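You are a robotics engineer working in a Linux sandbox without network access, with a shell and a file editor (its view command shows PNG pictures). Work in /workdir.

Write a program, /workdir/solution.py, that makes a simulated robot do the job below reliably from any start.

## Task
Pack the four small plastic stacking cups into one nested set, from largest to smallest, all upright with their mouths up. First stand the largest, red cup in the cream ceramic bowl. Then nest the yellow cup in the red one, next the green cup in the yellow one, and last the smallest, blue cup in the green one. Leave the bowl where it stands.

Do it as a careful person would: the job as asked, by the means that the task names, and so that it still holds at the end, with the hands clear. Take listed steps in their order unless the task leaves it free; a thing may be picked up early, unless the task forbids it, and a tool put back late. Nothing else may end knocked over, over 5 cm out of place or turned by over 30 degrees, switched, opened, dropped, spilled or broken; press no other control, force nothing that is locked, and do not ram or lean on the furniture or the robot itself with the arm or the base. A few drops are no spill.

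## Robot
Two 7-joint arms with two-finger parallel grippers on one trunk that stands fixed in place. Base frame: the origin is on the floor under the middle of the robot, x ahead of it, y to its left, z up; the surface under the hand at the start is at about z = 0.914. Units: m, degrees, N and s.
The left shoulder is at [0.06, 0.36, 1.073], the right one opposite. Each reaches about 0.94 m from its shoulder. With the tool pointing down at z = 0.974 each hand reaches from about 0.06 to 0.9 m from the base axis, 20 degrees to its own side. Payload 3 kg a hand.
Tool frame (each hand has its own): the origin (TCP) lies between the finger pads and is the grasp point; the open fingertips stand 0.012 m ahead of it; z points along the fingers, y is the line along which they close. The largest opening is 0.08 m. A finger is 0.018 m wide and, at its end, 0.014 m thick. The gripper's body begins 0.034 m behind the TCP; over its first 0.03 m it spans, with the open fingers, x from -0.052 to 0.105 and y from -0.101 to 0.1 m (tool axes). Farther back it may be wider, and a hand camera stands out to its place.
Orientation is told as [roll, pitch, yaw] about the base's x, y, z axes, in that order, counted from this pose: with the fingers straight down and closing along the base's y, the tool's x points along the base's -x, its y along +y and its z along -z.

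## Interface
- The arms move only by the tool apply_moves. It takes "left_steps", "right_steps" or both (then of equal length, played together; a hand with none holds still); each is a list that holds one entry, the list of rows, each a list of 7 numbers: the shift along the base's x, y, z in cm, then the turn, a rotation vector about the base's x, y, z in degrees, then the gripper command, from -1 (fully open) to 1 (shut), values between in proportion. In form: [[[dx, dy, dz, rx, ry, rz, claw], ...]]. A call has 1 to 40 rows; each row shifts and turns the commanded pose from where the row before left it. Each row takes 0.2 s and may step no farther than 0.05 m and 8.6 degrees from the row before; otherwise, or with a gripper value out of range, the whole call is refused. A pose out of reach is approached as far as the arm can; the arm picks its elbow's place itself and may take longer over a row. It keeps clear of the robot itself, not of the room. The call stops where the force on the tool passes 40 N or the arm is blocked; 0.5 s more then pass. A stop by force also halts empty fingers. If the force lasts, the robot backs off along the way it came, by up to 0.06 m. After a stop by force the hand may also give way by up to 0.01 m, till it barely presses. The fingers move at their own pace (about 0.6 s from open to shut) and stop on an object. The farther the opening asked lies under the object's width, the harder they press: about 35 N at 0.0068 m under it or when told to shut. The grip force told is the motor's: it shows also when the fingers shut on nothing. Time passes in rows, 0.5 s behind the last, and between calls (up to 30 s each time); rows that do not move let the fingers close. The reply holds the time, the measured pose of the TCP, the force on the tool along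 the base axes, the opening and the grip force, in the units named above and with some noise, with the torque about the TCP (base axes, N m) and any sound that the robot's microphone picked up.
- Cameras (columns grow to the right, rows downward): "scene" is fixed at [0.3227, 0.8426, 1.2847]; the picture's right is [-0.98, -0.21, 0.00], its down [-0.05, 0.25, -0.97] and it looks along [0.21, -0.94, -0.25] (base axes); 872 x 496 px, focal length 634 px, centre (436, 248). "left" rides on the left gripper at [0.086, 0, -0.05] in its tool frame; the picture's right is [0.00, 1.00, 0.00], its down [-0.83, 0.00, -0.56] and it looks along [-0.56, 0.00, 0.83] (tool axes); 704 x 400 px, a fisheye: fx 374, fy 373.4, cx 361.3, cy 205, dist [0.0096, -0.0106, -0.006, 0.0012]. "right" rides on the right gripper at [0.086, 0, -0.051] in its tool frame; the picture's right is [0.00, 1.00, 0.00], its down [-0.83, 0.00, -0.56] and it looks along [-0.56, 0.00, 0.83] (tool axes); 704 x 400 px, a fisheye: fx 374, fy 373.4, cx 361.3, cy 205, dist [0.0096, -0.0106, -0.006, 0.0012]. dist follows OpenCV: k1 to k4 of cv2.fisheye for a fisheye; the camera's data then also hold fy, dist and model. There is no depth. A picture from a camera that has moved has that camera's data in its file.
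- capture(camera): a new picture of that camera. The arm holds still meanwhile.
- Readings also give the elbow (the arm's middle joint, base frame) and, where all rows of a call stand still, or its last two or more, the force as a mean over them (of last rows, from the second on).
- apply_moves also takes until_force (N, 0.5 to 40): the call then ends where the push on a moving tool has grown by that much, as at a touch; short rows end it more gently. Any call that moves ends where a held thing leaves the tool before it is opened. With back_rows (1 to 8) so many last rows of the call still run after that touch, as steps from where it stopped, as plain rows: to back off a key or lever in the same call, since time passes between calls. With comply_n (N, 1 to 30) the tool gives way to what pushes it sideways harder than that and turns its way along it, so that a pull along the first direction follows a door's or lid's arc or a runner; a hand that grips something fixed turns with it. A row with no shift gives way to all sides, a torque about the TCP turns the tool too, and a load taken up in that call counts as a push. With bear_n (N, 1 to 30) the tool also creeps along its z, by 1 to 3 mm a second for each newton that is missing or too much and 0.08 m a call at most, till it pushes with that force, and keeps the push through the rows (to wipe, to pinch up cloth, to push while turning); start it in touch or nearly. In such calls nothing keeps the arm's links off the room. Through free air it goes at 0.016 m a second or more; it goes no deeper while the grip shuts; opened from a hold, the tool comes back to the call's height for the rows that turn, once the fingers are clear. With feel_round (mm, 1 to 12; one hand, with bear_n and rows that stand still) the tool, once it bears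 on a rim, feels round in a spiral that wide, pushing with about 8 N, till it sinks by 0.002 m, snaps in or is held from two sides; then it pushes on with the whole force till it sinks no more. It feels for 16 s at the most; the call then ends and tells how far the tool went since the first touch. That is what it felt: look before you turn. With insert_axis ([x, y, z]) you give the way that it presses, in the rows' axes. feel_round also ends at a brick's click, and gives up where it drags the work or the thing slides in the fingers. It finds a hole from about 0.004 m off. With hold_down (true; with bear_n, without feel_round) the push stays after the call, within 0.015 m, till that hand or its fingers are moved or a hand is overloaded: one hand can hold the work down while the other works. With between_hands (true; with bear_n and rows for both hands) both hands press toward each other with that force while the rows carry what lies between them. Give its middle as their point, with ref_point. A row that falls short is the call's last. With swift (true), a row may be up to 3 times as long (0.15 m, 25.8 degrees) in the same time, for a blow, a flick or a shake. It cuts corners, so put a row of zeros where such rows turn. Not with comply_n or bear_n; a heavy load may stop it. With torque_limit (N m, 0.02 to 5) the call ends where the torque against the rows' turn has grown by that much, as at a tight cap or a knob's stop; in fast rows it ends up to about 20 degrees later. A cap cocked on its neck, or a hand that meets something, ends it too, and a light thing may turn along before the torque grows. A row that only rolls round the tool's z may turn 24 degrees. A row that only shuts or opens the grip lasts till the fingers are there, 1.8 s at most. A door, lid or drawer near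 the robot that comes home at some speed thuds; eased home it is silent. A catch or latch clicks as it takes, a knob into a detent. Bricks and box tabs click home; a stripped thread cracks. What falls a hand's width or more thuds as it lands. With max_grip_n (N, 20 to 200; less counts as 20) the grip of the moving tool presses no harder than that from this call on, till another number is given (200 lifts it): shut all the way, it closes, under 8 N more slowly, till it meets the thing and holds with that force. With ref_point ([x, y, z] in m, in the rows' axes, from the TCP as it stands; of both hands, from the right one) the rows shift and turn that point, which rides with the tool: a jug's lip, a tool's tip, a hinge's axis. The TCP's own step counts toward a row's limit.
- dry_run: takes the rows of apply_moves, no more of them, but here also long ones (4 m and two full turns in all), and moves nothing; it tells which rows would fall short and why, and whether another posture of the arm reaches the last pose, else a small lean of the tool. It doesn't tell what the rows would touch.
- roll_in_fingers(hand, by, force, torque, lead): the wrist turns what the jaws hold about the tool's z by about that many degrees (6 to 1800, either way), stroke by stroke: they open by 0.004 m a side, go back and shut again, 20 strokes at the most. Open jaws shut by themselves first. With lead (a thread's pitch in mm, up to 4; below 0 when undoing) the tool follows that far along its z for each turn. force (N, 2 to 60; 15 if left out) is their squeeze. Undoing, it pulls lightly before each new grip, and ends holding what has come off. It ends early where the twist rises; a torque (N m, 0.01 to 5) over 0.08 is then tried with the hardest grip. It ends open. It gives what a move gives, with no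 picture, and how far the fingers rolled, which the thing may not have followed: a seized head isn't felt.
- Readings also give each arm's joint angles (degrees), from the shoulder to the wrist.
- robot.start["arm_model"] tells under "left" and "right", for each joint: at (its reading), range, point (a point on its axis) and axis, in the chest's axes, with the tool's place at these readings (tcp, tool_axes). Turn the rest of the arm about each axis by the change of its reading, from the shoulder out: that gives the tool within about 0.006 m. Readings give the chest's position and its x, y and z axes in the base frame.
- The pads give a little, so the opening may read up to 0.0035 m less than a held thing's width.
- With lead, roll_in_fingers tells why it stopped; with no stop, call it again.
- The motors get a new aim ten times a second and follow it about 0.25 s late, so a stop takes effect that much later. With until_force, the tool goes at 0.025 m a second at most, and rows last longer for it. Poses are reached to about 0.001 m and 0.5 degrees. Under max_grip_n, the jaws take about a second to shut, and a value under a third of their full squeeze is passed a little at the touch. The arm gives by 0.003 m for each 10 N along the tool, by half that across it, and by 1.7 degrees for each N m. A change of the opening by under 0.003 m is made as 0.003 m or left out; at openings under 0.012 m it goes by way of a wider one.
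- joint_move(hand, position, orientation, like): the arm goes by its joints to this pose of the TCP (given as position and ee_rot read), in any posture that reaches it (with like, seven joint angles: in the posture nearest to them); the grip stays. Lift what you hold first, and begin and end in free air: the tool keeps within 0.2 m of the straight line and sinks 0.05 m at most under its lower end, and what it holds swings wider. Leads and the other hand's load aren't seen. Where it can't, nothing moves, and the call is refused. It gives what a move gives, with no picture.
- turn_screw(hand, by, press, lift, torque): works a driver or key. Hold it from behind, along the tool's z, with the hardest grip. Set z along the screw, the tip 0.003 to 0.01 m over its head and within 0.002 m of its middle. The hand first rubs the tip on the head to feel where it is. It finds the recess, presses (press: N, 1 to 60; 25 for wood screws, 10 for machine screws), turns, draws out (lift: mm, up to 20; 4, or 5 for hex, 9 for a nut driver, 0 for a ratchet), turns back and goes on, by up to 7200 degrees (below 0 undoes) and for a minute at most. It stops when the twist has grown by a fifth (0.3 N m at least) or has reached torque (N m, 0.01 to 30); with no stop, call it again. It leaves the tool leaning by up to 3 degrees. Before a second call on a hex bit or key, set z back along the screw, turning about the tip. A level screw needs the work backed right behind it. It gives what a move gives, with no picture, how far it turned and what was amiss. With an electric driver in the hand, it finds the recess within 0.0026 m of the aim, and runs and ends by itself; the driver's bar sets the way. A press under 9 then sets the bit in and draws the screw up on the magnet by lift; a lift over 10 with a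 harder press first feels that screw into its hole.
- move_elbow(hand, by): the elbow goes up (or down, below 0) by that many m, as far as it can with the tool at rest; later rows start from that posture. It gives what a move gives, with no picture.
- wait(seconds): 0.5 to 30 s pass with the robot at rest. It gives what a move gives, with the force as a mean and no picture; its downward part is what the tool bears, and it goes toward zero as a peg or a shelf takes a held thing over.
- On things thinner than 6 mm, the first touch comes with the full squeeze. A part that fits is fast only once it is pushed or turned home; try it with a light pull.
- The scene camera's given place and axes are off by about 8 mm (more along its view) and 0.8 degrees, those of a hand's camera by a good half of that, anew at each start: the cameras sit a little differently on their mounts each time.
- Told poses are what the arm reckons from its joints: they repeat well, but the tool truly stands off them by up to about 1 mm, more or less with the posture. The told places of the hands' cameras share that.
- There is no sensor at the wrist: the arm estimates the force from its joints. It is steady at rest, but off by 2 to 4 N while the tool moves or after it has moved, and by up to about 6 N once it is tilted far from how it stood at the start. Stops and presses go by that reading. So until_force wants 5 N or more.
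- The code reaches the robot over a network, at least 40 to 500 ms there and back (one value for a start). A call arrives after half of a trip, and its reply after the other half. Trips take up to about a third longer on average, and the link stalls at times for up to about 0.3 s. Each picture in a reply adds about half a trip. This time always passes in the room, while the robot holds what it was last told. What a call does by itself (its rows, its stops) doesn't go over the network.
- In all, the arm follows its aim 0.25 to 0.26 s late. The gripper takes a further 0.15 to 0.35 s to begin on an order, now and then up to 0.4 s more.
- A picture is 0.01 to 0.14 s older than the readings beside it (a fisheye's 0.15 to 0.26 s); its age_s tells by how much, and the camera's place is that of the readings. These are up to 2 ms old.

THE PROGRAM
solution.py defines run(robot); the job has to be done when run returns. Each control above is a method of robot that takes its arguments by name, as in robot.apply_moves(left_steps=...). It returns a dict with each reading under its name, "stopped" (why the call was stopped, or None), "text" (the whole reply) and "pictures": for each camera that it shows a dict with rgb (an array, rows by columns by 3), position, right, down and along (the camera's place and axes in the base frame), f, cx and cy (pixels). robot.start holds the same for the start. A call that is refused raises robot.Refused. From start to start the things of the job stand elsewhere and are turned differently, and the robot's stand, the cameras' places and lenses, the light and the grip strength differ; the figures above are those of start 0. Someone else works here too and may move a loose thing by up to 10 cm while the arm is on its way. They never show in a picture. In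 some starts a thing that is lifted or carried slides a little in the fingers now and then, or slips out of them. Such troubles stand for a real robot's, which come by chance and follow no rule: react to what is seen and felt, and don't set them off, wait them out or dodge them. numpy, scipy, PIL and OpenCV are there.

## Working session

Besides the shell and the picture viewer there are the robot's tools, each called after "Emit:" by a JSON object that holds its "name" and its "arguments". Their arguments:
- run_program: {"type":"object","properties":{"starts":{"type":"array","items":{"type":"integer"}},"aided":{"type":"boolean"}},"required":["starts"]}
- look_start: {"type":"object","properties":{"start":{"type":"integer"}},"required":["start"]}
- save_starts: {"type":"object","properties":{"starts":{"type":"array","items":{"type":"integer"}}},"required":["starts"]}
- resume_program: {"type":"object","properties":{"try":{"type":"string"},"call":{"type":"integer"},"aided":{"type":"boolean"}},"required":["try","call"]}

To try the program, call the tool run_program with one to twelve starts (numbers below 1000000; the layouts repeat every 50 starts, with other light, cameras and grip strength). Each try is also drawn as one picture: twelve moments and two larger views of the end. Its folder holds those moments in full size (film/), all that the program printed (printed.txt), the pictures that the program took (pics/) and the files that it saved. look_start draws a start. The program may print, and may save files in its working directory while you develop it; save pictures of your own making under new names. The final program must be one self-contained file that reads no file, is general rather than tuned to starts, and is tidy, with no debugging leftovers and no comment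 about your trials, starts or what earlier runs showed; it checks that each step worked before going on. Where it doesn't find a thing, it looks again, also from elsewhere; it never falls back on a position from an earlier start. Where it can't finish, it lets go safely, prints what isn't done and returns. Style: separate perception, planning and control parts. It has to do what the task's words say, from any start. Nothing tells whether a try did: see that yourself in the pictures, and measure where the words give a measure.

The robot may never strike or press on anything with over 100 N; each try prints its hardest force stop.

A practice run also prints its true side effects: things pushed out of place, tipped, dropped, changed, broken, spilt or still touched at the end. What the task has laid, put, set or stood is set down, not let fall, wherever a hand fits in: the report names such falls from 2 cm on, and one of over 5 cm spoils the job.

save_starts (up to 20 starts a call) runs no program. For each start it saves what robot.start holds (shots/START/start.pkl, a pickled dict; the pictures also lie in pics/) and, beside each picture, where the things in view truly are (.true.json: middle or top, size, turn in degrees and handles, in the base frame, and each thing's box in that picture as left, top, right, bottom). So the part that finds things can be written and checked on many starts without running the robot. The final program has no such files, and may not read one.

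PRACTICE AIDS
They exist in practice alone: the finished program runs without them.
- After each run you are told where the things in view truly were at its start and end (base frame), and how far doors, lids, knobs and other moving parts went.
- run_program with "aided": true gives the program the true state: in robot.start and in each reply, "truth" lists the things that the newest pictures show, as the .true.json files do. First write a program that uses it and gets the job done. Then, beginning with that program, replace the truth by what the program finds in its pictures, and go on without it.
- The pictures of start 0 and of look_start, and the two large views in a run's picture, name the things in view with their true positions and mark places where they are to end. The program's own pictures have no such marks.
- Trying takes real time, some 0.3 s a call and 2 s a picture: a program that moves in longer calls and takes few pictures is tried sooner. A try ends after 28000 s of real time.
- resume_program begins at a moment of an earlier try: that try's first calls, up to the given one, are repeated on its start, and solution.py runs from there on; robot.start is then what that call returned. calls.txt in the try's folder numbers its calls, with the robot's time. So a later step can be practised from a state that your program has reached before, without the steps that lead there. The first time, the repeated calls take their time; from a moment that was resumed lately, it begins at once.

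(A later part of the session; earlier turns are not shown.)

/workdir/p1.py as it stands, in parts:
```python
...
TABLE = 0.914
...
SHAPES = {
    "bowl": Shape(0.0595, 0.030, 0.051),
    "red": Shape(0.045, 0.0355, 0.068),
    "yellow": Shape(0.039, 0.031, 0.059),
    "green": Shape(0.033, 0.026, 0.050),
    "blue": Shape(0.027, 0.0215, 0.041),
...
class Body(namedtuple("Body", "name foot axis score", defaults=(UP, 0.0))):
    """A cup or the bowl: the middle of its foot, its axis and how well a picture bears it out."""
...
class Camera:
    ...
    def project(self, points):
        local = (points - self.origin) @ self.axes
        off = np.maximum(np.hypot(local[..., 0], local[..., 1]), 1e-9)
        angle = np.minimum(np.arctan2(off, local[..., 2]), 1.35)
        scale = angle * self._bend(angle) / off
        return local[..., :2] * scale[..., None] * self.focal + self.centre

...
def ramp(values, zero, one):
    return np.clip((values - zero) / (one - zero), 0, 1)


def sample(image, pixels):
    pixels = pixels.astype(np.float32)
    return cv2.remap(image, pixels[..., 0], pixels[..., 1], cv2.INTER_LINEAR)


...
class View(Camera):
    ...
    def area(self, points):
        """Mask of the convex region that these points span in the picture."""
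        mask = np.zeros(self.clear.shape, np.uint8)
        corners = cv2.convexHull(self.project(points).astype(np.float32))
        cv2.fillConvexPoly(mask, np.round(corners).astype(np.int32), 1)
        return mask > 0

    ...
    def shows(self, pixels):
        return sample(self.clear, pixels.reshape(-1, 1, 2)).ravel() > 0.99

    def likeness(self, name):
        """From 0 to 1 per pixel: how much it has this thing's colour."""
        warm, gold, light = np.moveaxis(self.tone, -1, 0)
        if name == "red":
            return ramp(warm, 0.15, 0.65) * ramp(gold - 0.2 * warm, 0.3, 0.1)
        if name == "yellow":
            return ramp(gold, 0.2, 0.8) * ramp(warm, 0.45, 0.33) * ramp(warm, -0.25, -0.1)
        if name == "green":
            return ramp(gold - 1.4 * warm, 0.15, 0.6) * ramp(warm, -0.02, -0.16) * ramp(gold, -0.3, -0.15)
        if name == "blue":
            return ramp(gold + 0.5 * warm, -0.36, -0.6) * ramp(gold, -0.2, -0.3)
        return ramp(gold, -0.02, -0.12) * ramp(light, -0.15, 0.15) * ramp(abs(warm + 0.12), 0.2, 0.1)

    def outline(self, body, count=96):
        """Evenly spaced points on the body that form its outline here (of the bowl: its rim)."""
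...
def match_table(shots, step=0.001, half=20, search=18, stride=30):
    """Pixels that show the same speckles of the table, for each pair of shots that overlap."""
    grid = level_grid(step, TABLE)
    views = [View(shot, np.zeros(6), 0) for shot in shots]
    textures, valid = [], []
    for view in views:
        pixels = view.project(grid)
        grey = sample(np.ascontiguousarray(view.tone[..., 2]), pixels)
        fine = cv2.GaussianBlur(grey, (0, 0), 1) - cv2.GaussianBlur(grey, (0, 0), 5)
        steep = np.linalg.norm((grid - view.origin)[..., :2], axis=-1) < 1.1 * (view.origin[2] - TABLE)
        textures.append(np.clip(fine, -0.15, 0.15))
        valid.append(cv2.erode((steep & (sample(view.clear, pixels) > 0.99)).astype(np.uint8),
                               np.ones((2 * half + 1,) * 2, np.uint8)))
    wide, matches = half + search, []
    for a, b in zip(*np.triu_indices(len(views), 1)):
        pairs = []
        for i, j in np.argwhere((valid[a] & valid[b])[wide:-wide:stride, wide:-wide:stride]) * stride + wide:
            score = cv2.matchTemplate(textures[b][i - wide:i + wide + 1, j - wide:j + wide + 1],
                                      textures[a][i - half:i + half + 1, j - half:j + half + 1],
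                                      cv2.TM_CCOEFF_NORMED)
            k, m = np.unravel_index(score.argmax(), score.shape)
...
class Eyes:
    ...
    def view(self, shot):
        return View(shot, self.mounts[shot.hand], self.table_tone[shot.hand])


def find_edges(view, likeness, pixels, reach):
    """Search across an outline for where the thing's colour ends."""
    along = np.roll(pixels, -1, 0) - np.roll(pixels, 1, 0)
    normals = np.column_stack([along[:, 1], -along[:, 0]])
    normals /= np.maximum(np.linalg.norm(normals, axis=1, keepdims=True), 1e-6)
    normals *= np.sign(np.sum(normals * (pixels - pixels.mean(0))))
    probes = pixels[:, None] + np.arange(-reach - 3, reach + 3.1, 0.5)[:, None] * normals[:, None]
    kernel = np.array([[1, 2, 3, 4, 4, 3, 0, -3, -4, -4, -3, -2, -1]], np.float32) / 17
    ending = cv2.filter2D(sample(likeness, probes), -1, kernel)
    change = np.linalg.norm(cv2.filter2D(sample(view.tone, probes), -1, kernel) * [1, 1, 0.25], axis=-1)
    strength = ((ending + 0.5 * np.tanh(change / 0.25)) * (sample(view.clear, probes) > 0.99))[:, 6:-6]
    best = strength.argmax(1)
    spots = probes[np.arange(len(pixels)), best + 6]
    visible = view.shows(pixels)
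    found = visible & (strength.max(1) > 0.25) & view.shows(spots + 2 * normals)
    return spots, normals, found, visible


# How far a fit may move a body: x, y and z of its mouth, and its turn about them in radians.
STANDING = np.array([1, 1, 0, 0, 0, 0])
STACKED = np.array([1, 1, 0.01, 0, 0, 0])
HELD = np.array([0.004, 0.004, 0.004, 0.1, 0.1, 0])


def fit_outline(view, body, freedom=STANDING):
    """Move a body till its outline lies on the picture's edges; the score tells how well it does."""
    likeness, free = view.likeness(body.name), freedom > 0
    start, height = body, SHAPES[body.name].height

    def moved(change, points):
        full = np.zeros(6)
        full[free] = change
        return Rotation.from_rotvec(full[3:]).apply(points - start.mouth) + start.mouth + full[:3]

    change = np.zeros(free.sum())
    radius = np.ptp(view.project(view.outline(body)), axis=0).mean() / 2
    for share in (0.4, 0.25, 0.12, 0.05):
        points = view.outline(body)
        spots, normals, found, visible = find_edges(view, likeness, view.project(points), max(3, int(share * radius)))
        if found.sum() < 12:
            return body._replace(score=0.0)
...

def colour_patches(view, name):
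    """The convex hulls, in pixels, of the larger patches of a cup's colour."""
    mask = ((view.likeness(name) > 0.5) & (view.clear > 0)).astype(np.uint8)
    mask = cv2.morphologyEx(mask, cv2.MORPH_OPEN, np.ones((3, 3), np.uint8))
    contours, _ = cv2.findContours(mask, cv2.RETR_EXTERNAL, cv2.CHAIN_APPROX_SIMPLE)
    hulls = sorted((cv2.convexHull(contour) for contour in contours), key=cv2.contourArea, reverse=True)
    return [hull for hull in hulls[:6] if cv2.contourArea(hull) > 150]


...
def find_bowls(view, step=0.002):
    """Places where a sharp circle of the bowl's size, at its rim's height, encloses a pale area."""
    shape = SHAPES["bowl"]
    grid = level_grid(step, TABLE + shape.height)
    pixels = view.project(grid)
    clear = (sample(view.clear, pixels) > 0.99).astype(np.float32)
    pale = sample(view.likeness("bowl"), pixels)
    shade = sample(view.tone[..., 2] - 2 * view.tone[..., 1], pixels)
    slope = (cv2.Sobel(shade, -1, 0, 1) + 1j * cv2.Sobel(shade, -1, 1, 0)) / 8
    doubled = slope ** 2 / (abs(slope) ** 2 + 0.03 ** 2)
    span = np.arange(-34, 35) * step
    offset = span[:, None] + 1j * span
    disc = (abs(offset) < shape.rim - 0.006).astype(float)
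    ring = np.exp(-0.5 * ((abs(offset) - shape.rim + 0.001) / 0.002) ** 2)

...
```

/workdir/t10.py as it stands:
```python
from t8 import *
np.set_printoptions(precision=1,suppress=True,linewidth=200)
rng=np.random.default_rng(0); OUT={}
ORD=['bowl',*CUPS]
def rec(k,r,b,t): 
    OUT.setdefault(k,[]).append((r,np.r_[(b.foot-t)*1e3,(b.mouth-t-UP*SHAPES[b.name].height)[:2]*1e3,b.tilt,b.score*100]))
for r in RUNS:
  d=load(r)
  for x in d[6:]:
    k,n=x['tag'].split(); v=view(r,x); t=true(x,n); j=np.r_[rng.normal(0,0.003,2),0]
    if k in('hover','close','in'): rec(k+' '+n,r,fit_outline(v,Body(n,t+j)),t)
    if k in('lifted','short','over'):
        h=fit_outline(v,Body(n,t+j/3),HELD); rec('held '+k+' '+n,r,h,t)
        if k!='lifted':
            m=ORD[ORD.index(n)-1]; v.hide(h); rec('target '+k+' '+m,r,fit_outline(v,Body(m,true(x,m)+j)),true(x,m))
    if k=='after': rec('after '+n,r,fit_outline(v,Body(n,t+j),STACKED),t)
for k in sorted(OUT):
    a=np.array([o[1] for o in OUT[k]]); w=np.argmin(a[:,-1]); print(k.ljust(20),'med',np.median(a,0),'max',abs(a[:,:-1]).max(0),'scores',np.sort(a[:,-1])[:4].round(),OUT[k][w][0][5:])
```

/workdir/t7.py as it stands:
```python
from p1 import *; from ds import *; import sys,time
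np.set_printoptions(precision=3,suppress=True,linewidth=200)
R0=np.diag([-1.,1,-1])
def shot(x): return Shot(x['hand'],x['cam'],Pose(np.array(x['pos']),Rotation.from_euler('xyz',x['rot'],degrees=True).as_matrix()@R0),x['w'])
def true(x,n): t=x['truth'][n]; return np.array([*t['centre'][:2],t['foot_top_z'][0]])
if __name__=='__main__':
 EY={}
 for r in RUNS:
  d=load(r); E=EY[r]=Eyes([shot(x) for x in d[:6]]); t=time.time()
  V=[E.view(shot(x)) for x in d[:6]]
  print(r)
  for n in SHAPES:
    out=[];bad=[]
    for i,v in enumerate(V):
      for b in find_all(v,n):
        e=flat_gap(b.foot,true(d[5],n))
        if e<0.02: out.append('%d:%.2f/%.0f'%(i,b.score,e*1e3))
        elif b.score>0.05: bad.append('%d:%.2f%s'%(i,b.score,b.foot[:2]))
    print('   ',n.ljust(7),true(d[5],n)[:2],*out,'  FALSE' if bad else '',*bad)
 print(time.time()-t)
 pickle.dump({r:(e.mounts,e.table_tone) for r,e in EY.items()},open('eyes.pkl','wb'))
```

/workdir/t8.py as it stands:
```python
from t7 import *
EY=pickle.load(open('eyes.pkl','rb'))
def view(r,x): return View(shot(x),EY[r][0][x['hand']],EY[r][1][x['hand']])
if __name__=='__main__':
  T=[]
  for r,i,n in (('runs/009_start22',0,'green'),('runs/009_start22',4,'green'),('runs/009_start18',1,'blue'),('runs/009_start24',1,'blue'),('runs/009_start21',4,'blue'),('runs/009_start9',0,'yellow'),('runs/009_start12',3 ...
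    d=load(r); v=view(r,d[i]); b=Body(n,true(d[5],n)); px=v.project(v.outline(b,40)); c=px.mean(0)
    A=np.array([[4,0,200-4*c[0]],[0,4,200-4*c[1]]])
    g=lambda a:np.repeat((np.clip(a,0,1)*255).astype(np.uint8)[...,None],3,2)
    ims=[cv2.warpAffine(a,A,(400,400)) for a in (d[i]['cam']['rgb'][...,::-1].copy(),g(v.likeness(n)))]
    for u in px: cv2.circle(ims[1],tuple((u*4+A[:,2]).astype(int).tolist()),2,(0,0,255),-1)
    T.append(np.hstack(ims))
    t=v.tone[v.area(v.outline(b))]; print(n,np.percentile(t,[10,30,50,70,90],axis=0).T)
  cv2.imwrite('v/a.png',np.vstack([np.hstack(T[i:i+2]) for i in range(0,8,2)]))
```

```bash
cd /workdir && python3 - <<'EOF'
s=open('p1.py').read()
i=s.index('def find_edges'); j=s.index('def colour_patches')
s=s[:i]+'''def find_edges(view, likeness, pixels, reach):
    """Search across an outline for where the thing's colour ends: normals, offsets and successes."""
    along = np.roll(pixels, -1, 0) - np.roll(pixels, 1, 0)
    normals = np.column_stack([along[:, 1], -along[:, 0]])
    normals /= np.maximum(np.linalg.norm(normals, axis=1, keepdims=True), 1e-6)
    normals *= np.sign(np.sum(normals * (pixels - pixels.mean(0))))
    offsets = np.arange(-reach - 3, reach + 3.1, 0.5)
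    probes = pixels[:, None] + offsets[:, None] * normals[:, None]
    kernel = np.array([[1, 2, 3, 4, 4, 3, 0, -3, -4, -4, -3, -2, -1]], np.float32) / 17
    colour, clear = sample(likeness, probes), sample(view.clear, probes) > 0.99
    ending = cv2.filter2D(colour, -1, kernel)[:, 6:-6]
    change = np.linalg.norm(cv2.filter2D(sample(view.tone, probes), -1, kernel) * [1, 1, 0.25], axis=-1)
    strength = ending + 0.6 * np.tanh(change[:, 6:-6] / 0.25) * (1 - colour[:, 12:])
    strength *= clear[:, :-12] & clear[:, 12:]
    return normals, offsets[strength.argmax(1) + 6], view.shows(pixels) & (strength.max(1) > 0.25)


# How far a fit may move a body: x, y and z of its mouth, and its turn about them in radians.
STANDING = np.array([1, 1, 0, 0, 0, 0])
STACKED = np.array([1, 1, 0.01, 0, 0, 0])
HELD = np.array([0.003, 0.003, 0.003, 0.05, 0.05, 0])


def fit_outline(view, body, freedom=STANDING):
    """Move a body till its outline lies on the picture's edges; the score tells how well it does."""
    likeness, total = view.likeness(body.name), np.zeros(6)
    radius = np.ptp(view.project(view.outline(body)), axis=0).mean() / 2
    for share in (0.4, 0.25, 0.12, 0.05):
        points = view.outline(body)
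        pixels, reach = view.project(points), max(3, int(share * radius))
        normals, offsets, found = find_edges(view, likeness, pixels, reach)
        if found.sum() < 12:
            return body._replace(score=0.0)
        motions = [*np.eye(3), *(np.cross(axis, points - body.mouth) for axis in np.eye(3))]
        effects = [np.sum((view.project(points + 1e-4 * motion) - pixels) * normals, 1) for motion in motions]
        slopes, step = 1e4 * np.transpose(effects) * freedom, np.zeros(6)
        for scale in np.geomspace(reach, max(1, reach / 6), 6):
            weighted = slopes.T * found / (1 + ((offsets - slopes @ step) / scale) ** 2) / 9
            step = np.linalg.solve(weighted @ slopes + np.eye(6), weighted @ offsets - total)
        total += step
        shift, turn = np.split(step * freedom, 2)
        axis = Rotation.from_rotvec(turn).apply(body.axis)
        body = Body(body.name, body.mouth + shift - SHAPES[body.name].height * axis, axis)
    on_edge = np.sum(found & (abs(offsets - slopes @ step) < 2 + 0.015 * radius))
    inner = view.area(view.outline(body)) & (view.clear > 0)
    filled = likeness[inner].mean() if inner.any() else 0.0
    return body._replace(score=on_edge / max(view.shows(pixels).sum(), 0.4 * len(pixels)) * ramp(filled, 0.1, 0.5))


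'''+s[j:]
s=s.replace('''    clear = (sample(view.clear, pixels) > 0.99).astype(np.float32)
    pale''','''    clear = view.faces(grid, 62).astype(np.float32)
    pale''')
s=s.replace('''    def likeness(self''','''    def faces(self, grid, slant):
        """Which points of a grid are in sight, at less than this angle from straight down."""
        way = grid - self.origin
        steep = np.hypot(way[..., 0], way[..., 1]) < -way[..., 2] * np.tan(np.radians(slant))
        return steep & (sample(self.clear, self.project(grid)) > 0.99)

    def likeness(self''')
s=s.replace('''        steep = np.linalg.norm((grid - view.origin)[..., :2], axis=-1) < 1.1 * (view.origin[2] - TABLE)
''','').replace('''(steep & (sample(view.clear, pixels) > 0.99)).astype(np.uint8),
                               np''','''view.faces(grid, 48).astype(np.uint8), np''')
open('p1.py','w').write(s)
EOF
python3 t7.py | cut -c1-200 | grep -v "red\|yellow"; python3 t10.py
```

```text
runs/008_start13
    bowl    [0.813 0.04 ] 0:1.00/3 1:1.00/3 2:0.83/0 3:1.00/3 4:0.83/0 5:1.00/2   FALSE 0:0.15[0.388 0.408] 1:0.45[ 0.799 -0.636] 4:0.07[0.732 0.408] 5:0.27[ 0.835 -0.614]
    green   [ 0.929 -0.106] 0:1.00/3 3:1.00/2 
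    blue    [ 0.938 -0.328] 1:0.59/7 3:0.79/2 
runs/008_start19
    bowl    [0.507 0.008] 0:0.45/2 2:0.85/1 3:0.98/2 4:1.00/2 5:0.98/2   FALSE 0:0.22[ 0.623 -0.004] 1:0.18[ 0.639 -0.054] 1:0.09[ 0.586 -0.54 ] 4:0.14[ 0.844 -0.049] 5:0.10[ 0.8   -0.566]
    green   [0.963 0.154] 0:0.99/4 1:1.00/4 2:1.00/2 
    blue    [ 0.775 -0.139] 0:0.51/4 1:0.59/2 2:0.51/4 3:0.78/4 4:0.88/5 5:0.79/1 
runs/008_start20
    bowl    [0.42  0.033] 0:0.76/2 2:1.00/4 3:0.98/3   FALSE 0:0.10[ 0.378 -0.069] 1:0.28[ 0.518 -0.381] 1:0.14[0.575 0.064] 4:0.06[ 0.713 -0.048] 4:0.07[0.791 0.429] 5:0.07[ 0.646 -0.512] 5:0.08[ 0.8
    green   [0.572 0.205] 0:0.74/2 1:0.93/3 2:1.00/2 3:1.00/3 4:0.98/2 5:1.00/3 
    blue    [0.722 0.135] 0:0.56/6 1:0.78/4 2:0.70/2 3:0.78/5 4:0.80/1 5:0.91/4 
runs/009_start12
    bowl    [0.444 0.055] 1:0.61/2 2:1.00/3 3:0.99/5 5:1.00/4   FALSE 0:0.10[ 0.515 -0.056] 1:0.18[ 0.492 -0.459] 4:0.10[0.788 0.431] 4:0.11[ 0.769 -0.032] 5:0.17[ 0.772 -0.04 ]
    green   [0.646 0.206] 0:0.84/1 1:0.96/1 2:0.92/3 3:1.00/2 4:0.98/1 5:0.97/2   FALSE 1:0.25[ 0.963 -0.715]
    blue    [ 0.856 -0.053] 0:0.57/5 1:0.48/8 2:0.76/9 3:0.59/3 4:0.77/4 5:0.70/6 
runs/009_start14
    bowl    [0.38  0.097] 0:0.57/2 2:1.00/3   FALSE 0:0.31[0.392 0.406] 1:0.09[ 0.648 -0.519] 1:0.07[0.646 0.02 ] 3:0.19[0.243 0.087] 4:0.07[0.791 0.429] 4:0.05[ 0.794 -0.054] 5:0.16[ 0.809 -0.05 ] 5:
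    green   [0.795 0.182] 0:1.00/3 1:0.98/2 2:0.86/1 3:0.98/4 4:0.99/1 5:1.00/3 
    blue    [ 0.73  -0.007] 0:0.78/2 1:0.86/1 2:0.70/3 3:0.88/1 4:0.88/1 5:0.85/1 
runs/009_start15
    bowl    [ 0.668 -0.011] 0:1.00/1 1:0.99/2 2:0.47/1 3:1.00/2 4:0.75/0 5:1.00/2   FALSE 0:0.14[ 0.505 -0.159] 1:0.11[ 1.038 -0.507] 4:0.09[0.717 0.406] 5:0.21[ 0.783 -0.073]
    green   [0.696 0.189] 0:0.88/1 1:1.00/1 2:0.89/1 3:1.00/1 4:1.00/0 5:1.00/3 
    blue    [ 0.763 -0.336] 0:0.75/6 1:0.62/2 2:0.95/11 3:0.82/3 5:1.00/2 
runs/009_start16
    bowl    [0.418 0.111] 0:0.48/3 2:1.00/3 4:0.65/2 5:1.00/1   FALSE 1:0.20[0.972 0.039] 1:0.10[0.555 0.074] 3:0.18[ 0.709 -0.103] 4:0.27[ 0.852 -0.038] 5:0.10[ 0.777 -0.042]
    green   [0.607 0.269] 0:0.91/1 1:0.98/4 2:1.00/2 3:1.00/4 4:1.00/2 5:0.98/5   FALSE 1:0.16[ 0.984 -0.666] 3:0.24[ 1.014 -0.373] 5:0.27[ 0.878 -0.611]
    blue    [ 0.786 -0.122] 0:0.51/3 1:0.80/2 2:0.77/3 3:0.88/1 4:0.86/5 5:0.77/0 
runs/009_start17
    bowl    [ 0.799 -0.017] 0:1.00/1 1:1.00/0 2:0.86/1 3:1.00/2 4:0.46/3 5:1.00/2   FALSE 0:0.16[ 0.455 -0.258] 1:0.15[ 0.92  -0.483] 4:0.06[0.719 0.403] 5:0.10[ 0.789 -0.618]
    green   [0.872 0.162] 0:1.00/2 1:1.00/3 2:0.96/2 5:0.93/3 
    blue    [ 0.891 -0.428] 0:0.80/7 1:0.64/7 
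runs/009_start18
    bowl    [ 0.558 -0.008] 0:0.72/2 1:0.80/2 2:0.85/2 3:0.82/2 4:0.99/1 5:0.98/1   FALSE 0:0.11[ 0.546 -0.101] 1:0.26[ 0.797 -0.561] 4:0.29[ 0.868 -0.048] 5:0.19[ 0.738 -0.523]
    green   [0.88 0.16] 0:1.00/1 2:0.91/1 5:0.96/3 
    blue    [ 0.803 -0.119] 0:0.43/5 1:0.38/7 2:0.67/7 3:0.56/4 4:0.66/3 5:0.74/0 
runs/009_start21
    bowl    [ 0.58  -0.049] 0:0.59/2 1:0.79/1 2:0.94/2 3:1.00/2 4:1.00/2 5:1.00/2   FALSE 0:0.06[ 0.509 -0.085] 1:0.09[ 0.757 -0.439] 5:0.11[ 0.792 -0.434]
    green   [0.786 0.329] 0:0.90/1 2:0.75/2 3:1.00/3 4:1.00/3 
    blue    [ 0.794 -0.032] 0:0.56/7 1:0.61/3 2:0.41/5 3:0.83/2 4:0.46/3 5:0.86/1 
runs/009_start22
    bowl    [ 0.595 -0.087] 0:0.90/2 1:0.47/2 2:0.97/2 3:0.88/1 4:1.00/0 5:0.99/0   FALSE 0:0.43[ 0.805 -0.543] 1:0.19[ 0.546 -0.596] 4:0.08[ 0.741 -0.056] 5:0.22[ 0.732 -0.521]
    green   [ 0.832 -0.077] 0:0.95/3 1:0.95/1 2:0.98/5 3:0.91/1 4:0.93/2 5:0.91/2 
    blue    [ 0.749 -0.165] 0:0.40/5 1:0.53/2 2:0.48/5 3:0.63/1 4:0.85/7 5:0.88/2 
runs/009_start23
    bowl    [0.539 0.137] 0:0.71/2 1:0.99/1 2:1.00/1 3:1.00/3 4:1.00/2 5:1.00/2   FALSE 0:0.10[ 0.622 -0.049] 1:0.32[0.41  0.093] 4:0.23[ 0.707 -0.068] 5:0.12[ 0.658 -0.621]
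    green   [0.688 0.194] 0:0.78/1 1:0.96/3 2:0.91/2 3:1.00/4 4:1.00/1 5:1.00/3   FALSE 5:0.17[ 0.859 -0.675]
    blue    [ 0.837 -0.164] 0:0.76/6 1:0.61/7 3:0.64/2 5:0.78/2 
runs/009_start24
    bowl    [0.546 0.006] 0:0.71/2 1:1.00/1 2:0.81/3 3:0.82/0 4:1.00/2 5:0.97/1   FALSE 0:0.10[0.551 0.353] 1:0.54[ 0.785 -0.599] 4:0.23[ 0.873 -0.048] 5:0.16[ 0.83  -0.573]
    green   [ 0.789 -0.082] 0:1.00/1 1:0.88/4 2:1.00/3 3:0.94/2 4:0.97/1 5:0.96/1 
    blue    [ 0.935 -0.363] 0:0.40/5 1:0.54/5 3:0.69/4 
runs/009_start5
    bowl    [ 0.772 -0.085] 0:0.96/2 1:0.98/2 2:1.00/2 3:0.99/1 4:0.59/2 5:0.70/2   FALSE 0:0.25[ 0.54 -0.22] 1:0.32[ 0.965 -0.217] 4:0.16[ 0.841 -0.06 ] 5:0.28[ 0.737 -0.536]
    green   [0.761 0.148] 0:0.96/2 1:0.99/4 2:0.91/2 3:1.00/3 4:1.00/1 5:0.99/2 
    blue    [ 0.904 -0.238] 1:0.61/5 3:0.63/1 
runs/009_start9
    bowl    [0.423 0.051] 2:0.95/3 3:0.98/1 5:0.53/2   FALSE 0:0.14[ 0.601 -0.062] 1:0.21[ 0.559 -0.434] 1:0.06[ 0.657 -0.54 ] 2:0.27[ 0.242 -0.08 ] 4:0.09[ 0.84  -0.051] 5:0.10[ 0.707 -0.575]
    green   [0.691 0.267] 0:0.79/1 1:0.98/3 2:1.00/1 3:1.00/3 4:1.00/1 
    blue    [ 0.768 -0.124] 0:0.48/3 1:0.66/2 2:0.55/4 3:0.88/2 4:0.75/3 5:0.79/1 
1.0067737102508545
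after blue           med [  1.3  -0.2   3.7   1.3  -0.2   0.  100. ] max [3.  2.2 5.9 3.  2.2 0. ] scores [100. 100. 100. 100.] 008_start13
after green          med [ -0.2  -0.3   3.3  -0.2  -0.3   0.  100. ] max [1.8 1.7 5.  1.8 1.7 0. ] scores [100. 100. 100. 100.] 008_start13
after red            med [ -0.8   0.1  -0.3  -0.8   0.1   0.  100. ] max [1.9 1.7 4.7 1.9 1.7 0. ] scores [100. 100. 100. 100.] 008_start13
after yellow         med [ -0.1  -1.    1.2  -0.1  -1.    0.  100. ] max [2.7 2.6 4.1 2.7 2.6 0. ] scores [100. 100. 100. 100.] 008_start13
close blue           med [-0.8 -1.   0.  -0.8 -1.   0.  95.5] max [2.6 2.8 0.  2.6 2.8 0. ] scores [88. 89. 91. 94.] 009_start18
close green          med [ -0.6   0.    0.   -0.6   0.    0.  100. ] max [10.7 25.8  0.  10.7 25.8  0. ] scores [77. 81. 87. 88.] 009_start14
close red            med [-0.5 -0.3 -0.  -0.5 -0.3  0.  98.6] max [4.4 2.2 0.  4.4 2.2 0. ] scores [89. 93. 97. 97.] 009_start21
close yellow         med [-1.  -0.8  0.  -1.  -0.8  0.  98.9] max [2.7 7.7 0.  2.7 7.7 0. ] scores [87. 88. 90. 94.] 008_start20
held lifted blue     med [-2.2 -1.2  0.7 -0.9 -1.4  1.7 93.7] max [7.2 2.6 2.5 2.7 2.8 8.6] scores [86. 86. 89. 90.] 009_start24
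held lifted green    med [-1.4 -0.3  1.3 -0.7 -0.5  0.8 97.7] max [2.7 1.3 2.4 2.1 1.5 1.5] scores [89. 90. 93. 93.] 008_start19
held lifted red      med [ -0.6  -0.5   0.5  -0.7  -0.7   0.3 100. ] max [2.3 2.  2.4 2.6 2.1 0.8] scores [98. 98. 98. 98.] 009_start12
held lifted yellow   med [ -1.3  -1.2   1.   -1.2  -0.8   0.5 100. ] max [2.8 2.9 2.8 2.3 2.5 1. ] scores [92. 94. 96. 96.] 008_start20
held over blue       med [-0.9 -1.4  0.4 -0.7 -1.6  1.  95.3] max [3.1 3.4 1.2 2.1 3.2 2.3] scores [81. 81. 89. 89.] 008_start20
held over green      med [ -1.1   0.1   0.7  -0.7  -0.3   0.8 100. ] max [2.2 1.8 2.6 1.8 1.5 1.2] scores [91. 92. 93. 98.] 009_start22
held over red        med [-1.   0.   1.  -1.  -0.2  0.6 98. ] max [3.6 2.3 1.8 2.6 2.2 2.9] scores [69. 69. 71. 74.] 009_start22
held over yellow     med [  0.   -0.9   0.8  -0.3  -1.2   0.4 100. ] max [2.3 2.7 2.3 1.8 2.5 0.7] scores [94. 96. 96. 96.] 009_start14
held short blue      med [-1.4 -1.6  0.7 -0.7 -1.5  1.7 82.9] max [3.8 3.5 2.3 3.2 3.1 3.5] scores [62. 65. 73. 76.] 009_start5
held short green     med [-1.   0.2  1.2 -0.4 -0.6  0.8 96.1] max [2.1 1.3 2.9 1.8 1.9 1.9] scores [83. 89. 90. 93.] 009_start22
held short red       med [-0.7 -0.   0.4 -1.  -0.5  0.5 95.9] max [2.1 5.4 2.3 1.9 1.7 4.1] scores [63. 88. 88. 94.] 009_start17
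held short yellow    med [-0.9 -1.5  1.2 -0.1 -0.9  0.7 98.1] max [2.4 2.7 2.3 2.4 2.7 1.9] scores [96. 96. 98. 98.] 009_start14
hover blue           med [ -0.2  -0.6   0.   -0.2  -0.6   0.  100. ] max [2.1 2.9 0.  2.1 2.9 0. ] scores [100. 100. 100. 100.] 008_start13
hover green          med [ -0.4   0.3   0.   -0.4   0.3   0.  100. ] max [1.8 1.3 0.  1.8 1.3 0. ] scores [ 74. 100. 100. 100.] 009_start5
hover red            med [ -0.2  -0.3  -0.   -0.2  -0.3   0.  100. ] max [9.9 6.2 0.  9.9 6.2 0. ] scores [ 92.  94.  97. 100.] 008_start13
hover yellow         med [ -0.2  -1.1   0.   -0.2  -1.1   0.  100. ] max [ 2.1 10.6  0.   2.1 10.6  0. ] scores [  3. 100. 100. 100.] 009_start15
in blue              med [-1.4 -1.   0.  -1.4 -1.   0.  96.3] max [3.1 2.8 0.  3.1 2.8 0. ] scores [77. 84. 88. 88.] 008_start13
in green             med [-0.8 -0.1  0.  -0.8 -0.1  0.  98.3] max [1.8 1.7 0.  1.8 1.7 0. ] scores [74. 90. 97. 97.] 009_start14
in red               med [ -0.5  -0.5  -0.   -0.5  -0.5   0.  100. ] max [2.  2.4 0.  2.  2.4 0. ] scores [ 93.  95.  98. 100.] 009_start21
in yellow            med [ -1.2  -1.    0.   -1.2  -1.    0.  100. ] max [2.1 2.7 0.  2.1 2.7 0. ] scores [ 93.  98.  98. 100.] 008_start13
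target over bowl     med [ 0.1 -0.5  0.   0.1 -0.5  0.  88.7] max [2.8 2.  0.  2.8 2.  0. ] scores [75. 80. 83. 85.] 009_start5
target over green    med [ 0.3 -0.6  0.   0.3 -0.6  0.  86.4] max [2.5 2.3 0.  2.5 2.3 0. ] scores [71. 77. 79. 82.] 009_start18
target over red      med [-0.6 -1.   0.  -0.6 -1.   0.  78. ] max [2.  2.6 0.  2.  2.6 0. ] scores [72. 72. 73. 73.] 009_start18
target over yellow   med [-0.1 -0.3  0.  -0.1 -0.3  0.  86.8] max [2.1 2.1 0.  2.1 2.1 0. ] scores [ 0. 42. 73. 78.] 008_start19
target short bowl    med [-0.4  0.9  0.  -0.4  0.9  0.  81.4] max [2.1 1.7 0.  2.1 1.7 0. ] scores [66. 67. 75. 77.] 009_start5
target short green   med [  0.5  -0.8   0.    0.5  -0.8   0.  100. ] max [2.9 2.2 0.  2.9 2.2 0. ] scores [64. 89. 99. 99.] 009_start18
target short red     med [ -0.2  -1.    0.   -0.2  -1.    0.  100. ] max [2.  2.1 0.  2.  2.1 0. ] scores [ 99.  99. 100. 100.] 009_start9
target short yellow  med [ -0.4  -0.5   0.   -0.4  -0.5   0.  100. ] max [3.2 1.4 0.  3.2 1.4 0. ] scores [88. 98. 98. 99.] 009_start5
```

```bash
cd /workdir && wc -l p1.py && sed -n 255,380p p1.py; grep -h "left the tool" runs/009_*/log.txt | cut -c1-40 | awk '{print $1}' | sort | uniq -c; grep -B2 -A4 "^grip" runs/009_start12/log.txt | cut -c1-170 | head -70
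```

```text
362 p1.py
    probes = pixels[:, None] + offsets[:, None] * normals[:, None]
    kernel = np.array([[1, 2, 3, 4, 4, 3, 0, -3, -4, -4, -3, -2, -1]], np.float32) / 17
    colour, clear = sample(likeness, probes), sample(view.clear, probes) > 0.99
    ending = cv2.filter2D(colour, -1, kernel)[:, 6:-6]
    change = np.linalg.norm(cv2.filter2D(sample(view.tone, probes), -1, kernel) * [1, 1, 0.25], axis=-1)
    strength = ending + 0.6 * np.tanh(change[:, 6:-6] / 0.25) * (1 - colour[:, 12:])
    strength *= clear[:, :-12] & clear[:, 12:]
    return normals, offsets[strength.argmax(1) + 6], view.shows(pixels) & (strength.max(1) > 0.25)


# How far a fit may move a body: x, y and z of its mouth, and its turn about them in radians.
STANDING = np.array([1, 1, 0, 0, 0, 0])
STACKED = np.array([1, 1, 0.01, 0, 0, 0])
HELD = np.array([0.003, 0.003, 0.003, 0.05, 0.05, 0])


def fit_outline(view, body, freedom=STANDING):
    """Move a body till its outline lies on the picture's edges; the score tells how well it does."""
    likeness, total = view.likeness(body.name), np.zeros(6)
    radius = np.ptp(view.project(view.outline(body)), axis=0).mean() / 2
    for share in (0.4, 0.25, 0.12, 0.05):
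        points = view.outline(body)
        pixels, reach = view.project(points), max(3, int(share * radius))
        normals, offsets, found = find_edges(view, likeness, pixels, reach)
        if found.sum() < 12:
            return body._replace(score=0.0)
        motions = [*np.eye(3), *(np.cross(axis, points - body.mouth) for axis in np.eye(3))]
        effects = [np.sum((view.project(points + 1e-4 * motion) - pixels) * normals, 1) for motion in motions]
        slopes, step = 1e4 * np.transpose(effects) * freedom, np.zeros(6)
        for scale in np.geomspace(reach, max(1, reach / 6), 6):
            weighted = slopes.T * found / (1 + ((offsets - slopes @ step) / scale) ** 2) / 9
            step = np.linalg.solve(weighted @ slopes + np.eye(6), weighted @ offsets - total)
        total += step
        shift, turn = np.split(step * freedom, 2)
        axis = Rotation.from_rotvec(turn).apply(body.axis)
        body = Body(body.name, body.mouth + shift - SHAPES[body.name].height * axis, axis)
    on_edge = np.sum(found & (abs(offsets - slopes @ step) < 2 + 0.015 * radius))
    inner = view.area(view.outline(body)) & (view.clear > 0)
    filled = likeness[inner].mean() if inner.any() else 0.0
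    return body._replace(score=on_edge / max(view.shows(pixels).sum(), 0.4 * len(pixels)) * ramp(filled, 0.1, 0.5))


def colour_patches(view, name):
    """The convex hulls, in pixels, of the larger patches of a cup's colour."""
    mask = ((view.likeness(name) > 0.5) & (view.clear > 0)).astype(np.uint8)
    mask = cv2.morphologyEx(mask, cv2.MORPH_OPEN, np.ones((3, 3), np.uint8))
    contours, _ = cv2.findContours(mask, cv2.RETR_EXTERNAL, cv2.CHAIN_APPROX_SIMPLE)
    hulls = sorted((cv2.convexHull(contour) for contour in contours), key=cv2.contourArea, reverse=True)
    return [hull for hull in hulls[:6] if cv2.contourArea(hull) > 150]


def overlap(view, body, hull):
    """How nearly a patch and a body's outline cover the same pixels, from 0 to 1."""
    patch = cv2.fillConvexPoly(np.zeros(view.clear.shape, np.uint8), hull, 1) > 0
    model, clear = view.area(view.outline(body)), view.clear > 0
    return np.sum(patch & model & clear) / max(np.sum((patch | model) & clear), 1)


def within_work_area(point):
    return 0.15 < point[0] < 1.1 and abs(point[1]) < 0.75 and np.hypot(point[0]-0.06,abs(point[1])-0.36)>0.24


def find_cups(view, name):
    """Everything in a view that has this cup's colour, size and shape, standing on the table."""
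    cups = []
    for hull in colour_patches(view, name):
        moments = cv2.moments(hull)
        middle = np.array([moments["m10"], moments["m01"]]) / moments["m00"]
        guess = Body(name, at_height(view.on_level(middle, TABLE + 0.7 * SHAPES[name].height), TABLE))
        if within_work_area(guess.foot) and overlap(view, guess, hull) > 0.3:
            cup = fit_outline(view, guess)
            cups.append(cup._replace(score=cup.score * ramp(overlap(view, cup, hull), 0.5, 0.85)))
    return cups


def find_bowls(view, step=0.002):
    """Places where a sharp circle of the bowl's size, at its rim's height, encloses a pale area."""
    shape = SHAPES["bowl"]
    grid = level_grid(step, TABLE + shape.height)
    pixels = view.project(grid)
    clear = view.faces(grid, 62).astype(np.float32)
    pale = sample(view.likeness("bowl"), pixels)
    shade = sample(view.tone[..., 2] - 2 * view.tone[..., 1], pixels)
    slope = (cv2.Sobel(shade, -1, 0, 1) + 1j * cv2.Sobel(shade, -1, 1, 0)) / 8
    doubled = slope ** 2 / (abs(slope) ** 2 + 0.03 ** 2)
    span = np.arange(-34, 35) * step
    offset = span[:, None] + 1j * span
    disc = (abs(offset) < shape.rim - 0.006).astype(float)
    ring = np.exp(-0.5 * ((abs(offset) - shape.rim + 0.001) / 0.002) ** 2)

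    def mean_under(image, weights, kernel):
        seen = np.maximum(fftconvolve(clear, weights, "same"), 0.5 * weights.sum())
        return fftconvolve(image * clear, kernel, "same").real / seen

    score = (mean_under(pale, disc, disc) ** 2
             * mean_under(doubled, ring, ring * np.exp(-2j * np.angle(offset))))
    bowls = []
    for _ in range(2):
        i, j = np.unravel_index(score.argmax(), score.shape)
        if score[i, j] > 0.1 and within_work_area(grid[i, j]):
            bowl = fit_outline(view, Body("bowl", at_height(grid[i, j], TABLE)))
            bowls.append(bowl._replace(score=bowl.score * ramp(score[i, j], 0.1, 0.45)))
        score[np.linalg.norm(grid - grid[i, j], axis=-1) < shape.rim] = 0
    return bowls


def find_all(view, name):
    return find_bowls(view) if name == "bowl" else find_cups(view, name)
     [16.3, -19.4, 8.9, 157.5, 5.4, 29.8, -183.9] [-0.0006 -0.0003 -0.0003]
   TRUE red [0.444, 0.186, 0.948] yaw 1.0 tilt 0 [0.914, 0.982]
grip left t 14.3 [0.4421, 0.1863, 0.9825] [-0.1, 12.0, 155.5] F [0.3, 2.0, -2.3] w 0.046 0.0459 0.1 None 
grip left t 15.5 [0.4421, 0.1863, 0.9824] [-0.1, 12.0, 155.5] F [0.2, 1.9, -2.8] w 0.053 0.0493 0.1 None 
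go left t 17.1 [0.4427, 0.187, 1.0728] [-0.2, 12.0, 155.4] F [-1.6, 1.2, -2.0] w 0.053 0.0493 0.0 None 
     [15.1, -28.9, 9.0, 150.4, 6.1, 46.4, -184.8] [-0.      0.0004 -0.0002]
   TRUE red [0.445, 0.187, 1.039] yaw 1.0 tilt 0 [1.005, 1.073]
go left t 18.5 [0.4039, 0.0874, 1.0927] [-0.1, 12.0, 141.7] F [-0.4, 3.2, -3.1] w 0.053 0.0493 0.0 None 
--
     [21.6, -9.2, 17.1, 144.6, 4.9, 32.2, -183.3] [0.0002 0.0002 0.0084]
   TRUE red [0.445, 0.055, 0.962] yaw -13.0 tilt 0 [0.928, 0.996]
grip left t 25.2 [0.4431, 0.056, 0.9961] [0.0, 12.1, 141.7] F [-0.3, 1.9, -0.7] w 0.035 0.0354 0.0 None 
go left t 26.2 [0.4432, 0.056, 1.0299] [0.1, 11.7, 141.6] F [-0.5, 0.7, -2.0] w 0.035 0.0354 0.1 None 
     [22.2, -12.7, 16.3, 142.3, 5.9, 38.3, -184.2] [ 0.0003  0.0001 -0.0001]
go left t 27.2 [0.4189, 0.0744, 1.08] [0.0, 12.2, 141.7] F [-1.0, -0.4, -2.6] w 0.035 0.0354 0.1 None 
     [23.5, -22.5, 14.4, 143.7, 7.9, 46.1, -185.7] [-0.0005 -0.0001  0.    ]
--
     [15.6, 13.2, -2.2, 120.2, 1.2, 34.6, -181.1] [ 0.0004 -0.0006  0.0004]
   TRUE yellow [0.661, -0.215, 0.943] yaw 147.0 tilt 0 [0.914, 0.973]
grip right t 37.8 [0.66, -0.2159, 0.9741] [-0.1, 12.0, -166.3] F [-0.1, -1.1, 1.8] w 0.034999999999999996 0.0347 0.0 None 
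grip right t 43.4 [0.66, -0.2159, 0.974] [-0.2, 12.0, -166.3] F [0.0, -1.0, 1.6] w 0.041999999999999996 0.0377 0.2 None 
go right t 45.7 [0.6594, -0.2144, 1.0624] [0.2, 12.0, -166.6] F [-0.7, -0.3, 0.4] w 0.041999999999999996 0.0377 0.1 None 
     [15.4, 6.5, -1.7, 115.2, 0.0, 46.4, -179.7] [-0.0002  0.0009 -0.0016]
   TRUE yellow [0.661, -0.214, 1.032] yaw 147.0 tilt 0 [1.003, 1.062]
go right t 48.8 [0.4086, 0.0167, 1.0844] [0.3, 12.0, -132.9] F [-1.6, -1.3, 1.5] w 0.041999999999999996 0.0377 0.1 None 
--
     [31.9, 3.6, 15.3, 130.7, -1.7, 33.6, -178.6] [0.0005 0.0002 0.008 ]
   TRUE yellow [0.444, 0.055, 0.961] yaw -180.0 tilt 0 [0.931, 0.991]
grip right t 55.3 [0.4435, 0.0542, 0.9912] [0.0, 12.2, -132.6] F [-0.8, 0.6, -0.6] w 0.023999999999999997 0.0238 0.1 None 
go right t 56.4 [0.4428, 0.0541, 1.0303] [0.1, 11.7, -132.6] F [0.4, 0.6, -1.4] w 0.023999999999999997 0.0238 0.0 None 
     [31.6, 0.1, 15.7, 128.2, -0.2, 39.9, -179.9] [-0.0002  0.0001  0.0003]
go right t 57.4 [0.4223, 0.0314, 1.0792] [-0.1, 12.1, -133.2] F [-1.4, -1.5, 0.0] w 0.023999999999999997 0.0238 0.1 None 
     [31.7, -8.8, 15.2, 130.6, 3.3, 45.8, -182.0] [-0.0004 -0.0006 -0.0008]
--
     [10.5, 12.0, 4.2, 123.6, -1.4, 32.1, -179.5] [-0.0005  0.0001 -0.0001]
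   TRUE green [0.646, 0.206, 0.939] yaw 35.0 tilt 0 [0.914, 0.964]
grip left t 68.3 [0.6442, 0.2066, 0.9644] [0.0, 12.3, 164.9] F [-1.0, 1.8, -3.1] w 0.0235 0.0231 0.1 None 
grip left t 73.9 [0.6443, 0.2066, 0.9643] [0.0, 12.3, 164.9] F [-1.0, 1.9, -3.4] w 0.0305 0.0252 0.0 None 
go left t 75.5 [0.6448, 0.2063, 1.0547] [0.0, 11.9, 165.3] F [-0.3, -0.3, -3.8] w 0.0305 0.0252 0.0 None 
     [9.9, 5.0, 4.9, 118.3, -0.6, 44.8, -179.6] [ 0.0002 -0.0001 -0.0003]
   TRUE green [0.647, 0.206, 1.029] yaw 35.0 tilt 0 [1.004, 1.055]
go left t 78.2 [0.4032, 0.087, 1.0755] [-0.2, 12.1, 141.7] F [0.9, 1.5, -2.4] w 0.0305 0.0252 0.0 None 
--
     [23.6, -7.8, 15.1, 145.1, 4.3, 30.4, -183.3] [ 0.0003 -0.0004  0.0075]
   TRUE green [0.445, 0.054, 0.96] yaw 11.0 tilt 0 [0.935, 0.985]
grip left t 85.0 [0.4432, 0.0555, 0.9853] [0.2, 12.1, 141.4] F [-0.4, 0.1, -1.7] w 0.0125 0.0122 0.1 None 
go left t 86.2 [0.4426, 0.0563, 1.0303] [0.2, 12.2, 141.4] F [-0.9, 1.6, -3.2] w 0.0125 0.0122 0.0 None 
     [24.2, -12.8, 14.2, 142.7, 5.5, 37.7, -184.2] [-0.0003  0.0004  0.0003]
go left t 87.2 [0.42, 0.0739, 1.0796] [-0.1, 11.5, 141.9] F [-0.2, -0.2, -3.7] w 0.0125 0.0122 0.0 None 
     [25.1, -21.8, 12.9, 143.1, 6.5, 46.9, -184.4] [ 0.0006 -0.0006 -0.0004]
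--
     [18.8, 56.5, 4.0, 54.4, -3.9, 49.2, -178.7] [-0.0003 -0.0005 -0.0008]
   TRUE blue [0.856, -0.053, 0.934] yaw -157.0 tilt 0 [0.914, 0.955]
grip right t 97.4 [0.8537, -0.0543, 0.955] [-0.2, 20.0, -158.8] F [2.2, -2.8, -0.2] w 0.011 0.0105 0.1 None 
grip right t 103.0 [0.8537, -0.0543, 0.9549] [-0.2, 20.0, -158.8] F [2.2, -2.9, -0.3] w 0.018000000000000002 0.0133 0.1 None 
go right t 104.6 [0.8542, -0.0541, 1.0452] [0.2, 19.7, -159.2] F [0.9, -2.0, -1.2] w 0.018000000000000002 0.0133 0.0 None 
     [19.1, 55.2, 4.6, 43.4, -4.6, 61.9, -178.2] [ 0.0002 -0.0003 -0.0008]
   TRUE blue [0.857, -0.053, 1.025] yaw -157.0 tilt 1 [1.004, 1.045]
go right t 108.5 [0.4073, 0.0165, 1.0656] [0.2, 20.5, -132.6] F [-2.5, -1.2, 0.1] w 0.018000000000000002 0.0133 0.0 None 
--
     [28.0, 3.2, 18.9, 136.9, -2.6, 19.8, -178.1] [0.0002 0.0005 0.0072]
   TRUE blue [0.446, 0.055, 0.96] yaw -130.0 tilt 0 [0.939, 0.98]
grip right t 114.6 [0.4437, 0.0529, 0.9802] [0.0, 20.3, -132.9] F [-3.5, -1.3, 0.1] w 0 0.0 20.0 None 
go right t 115.8 [0.4435, 0.0519, 1.0295] [0.2, 19.9, -132.8] F [-3.0, -1.3, 0.1] w 0 0.0 21.1 None 
     [27.9, -2.4, 19.2, 134.6, 1.2, 27.7, -181.0] [-0.     -0.0005 -0.0005]
go right t 116.9 [0.4228, 0.0301, 1.0804] [-0.3, 20.1, -132.9] F [-1.8, -1.1, 0.7] w 0 0.0 20.0 None 
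     [29.0, -12.0, 17.8, 136.7, 6.9, 34.9, -185.0] [-0.0003 -0.0004  0.0004]
```

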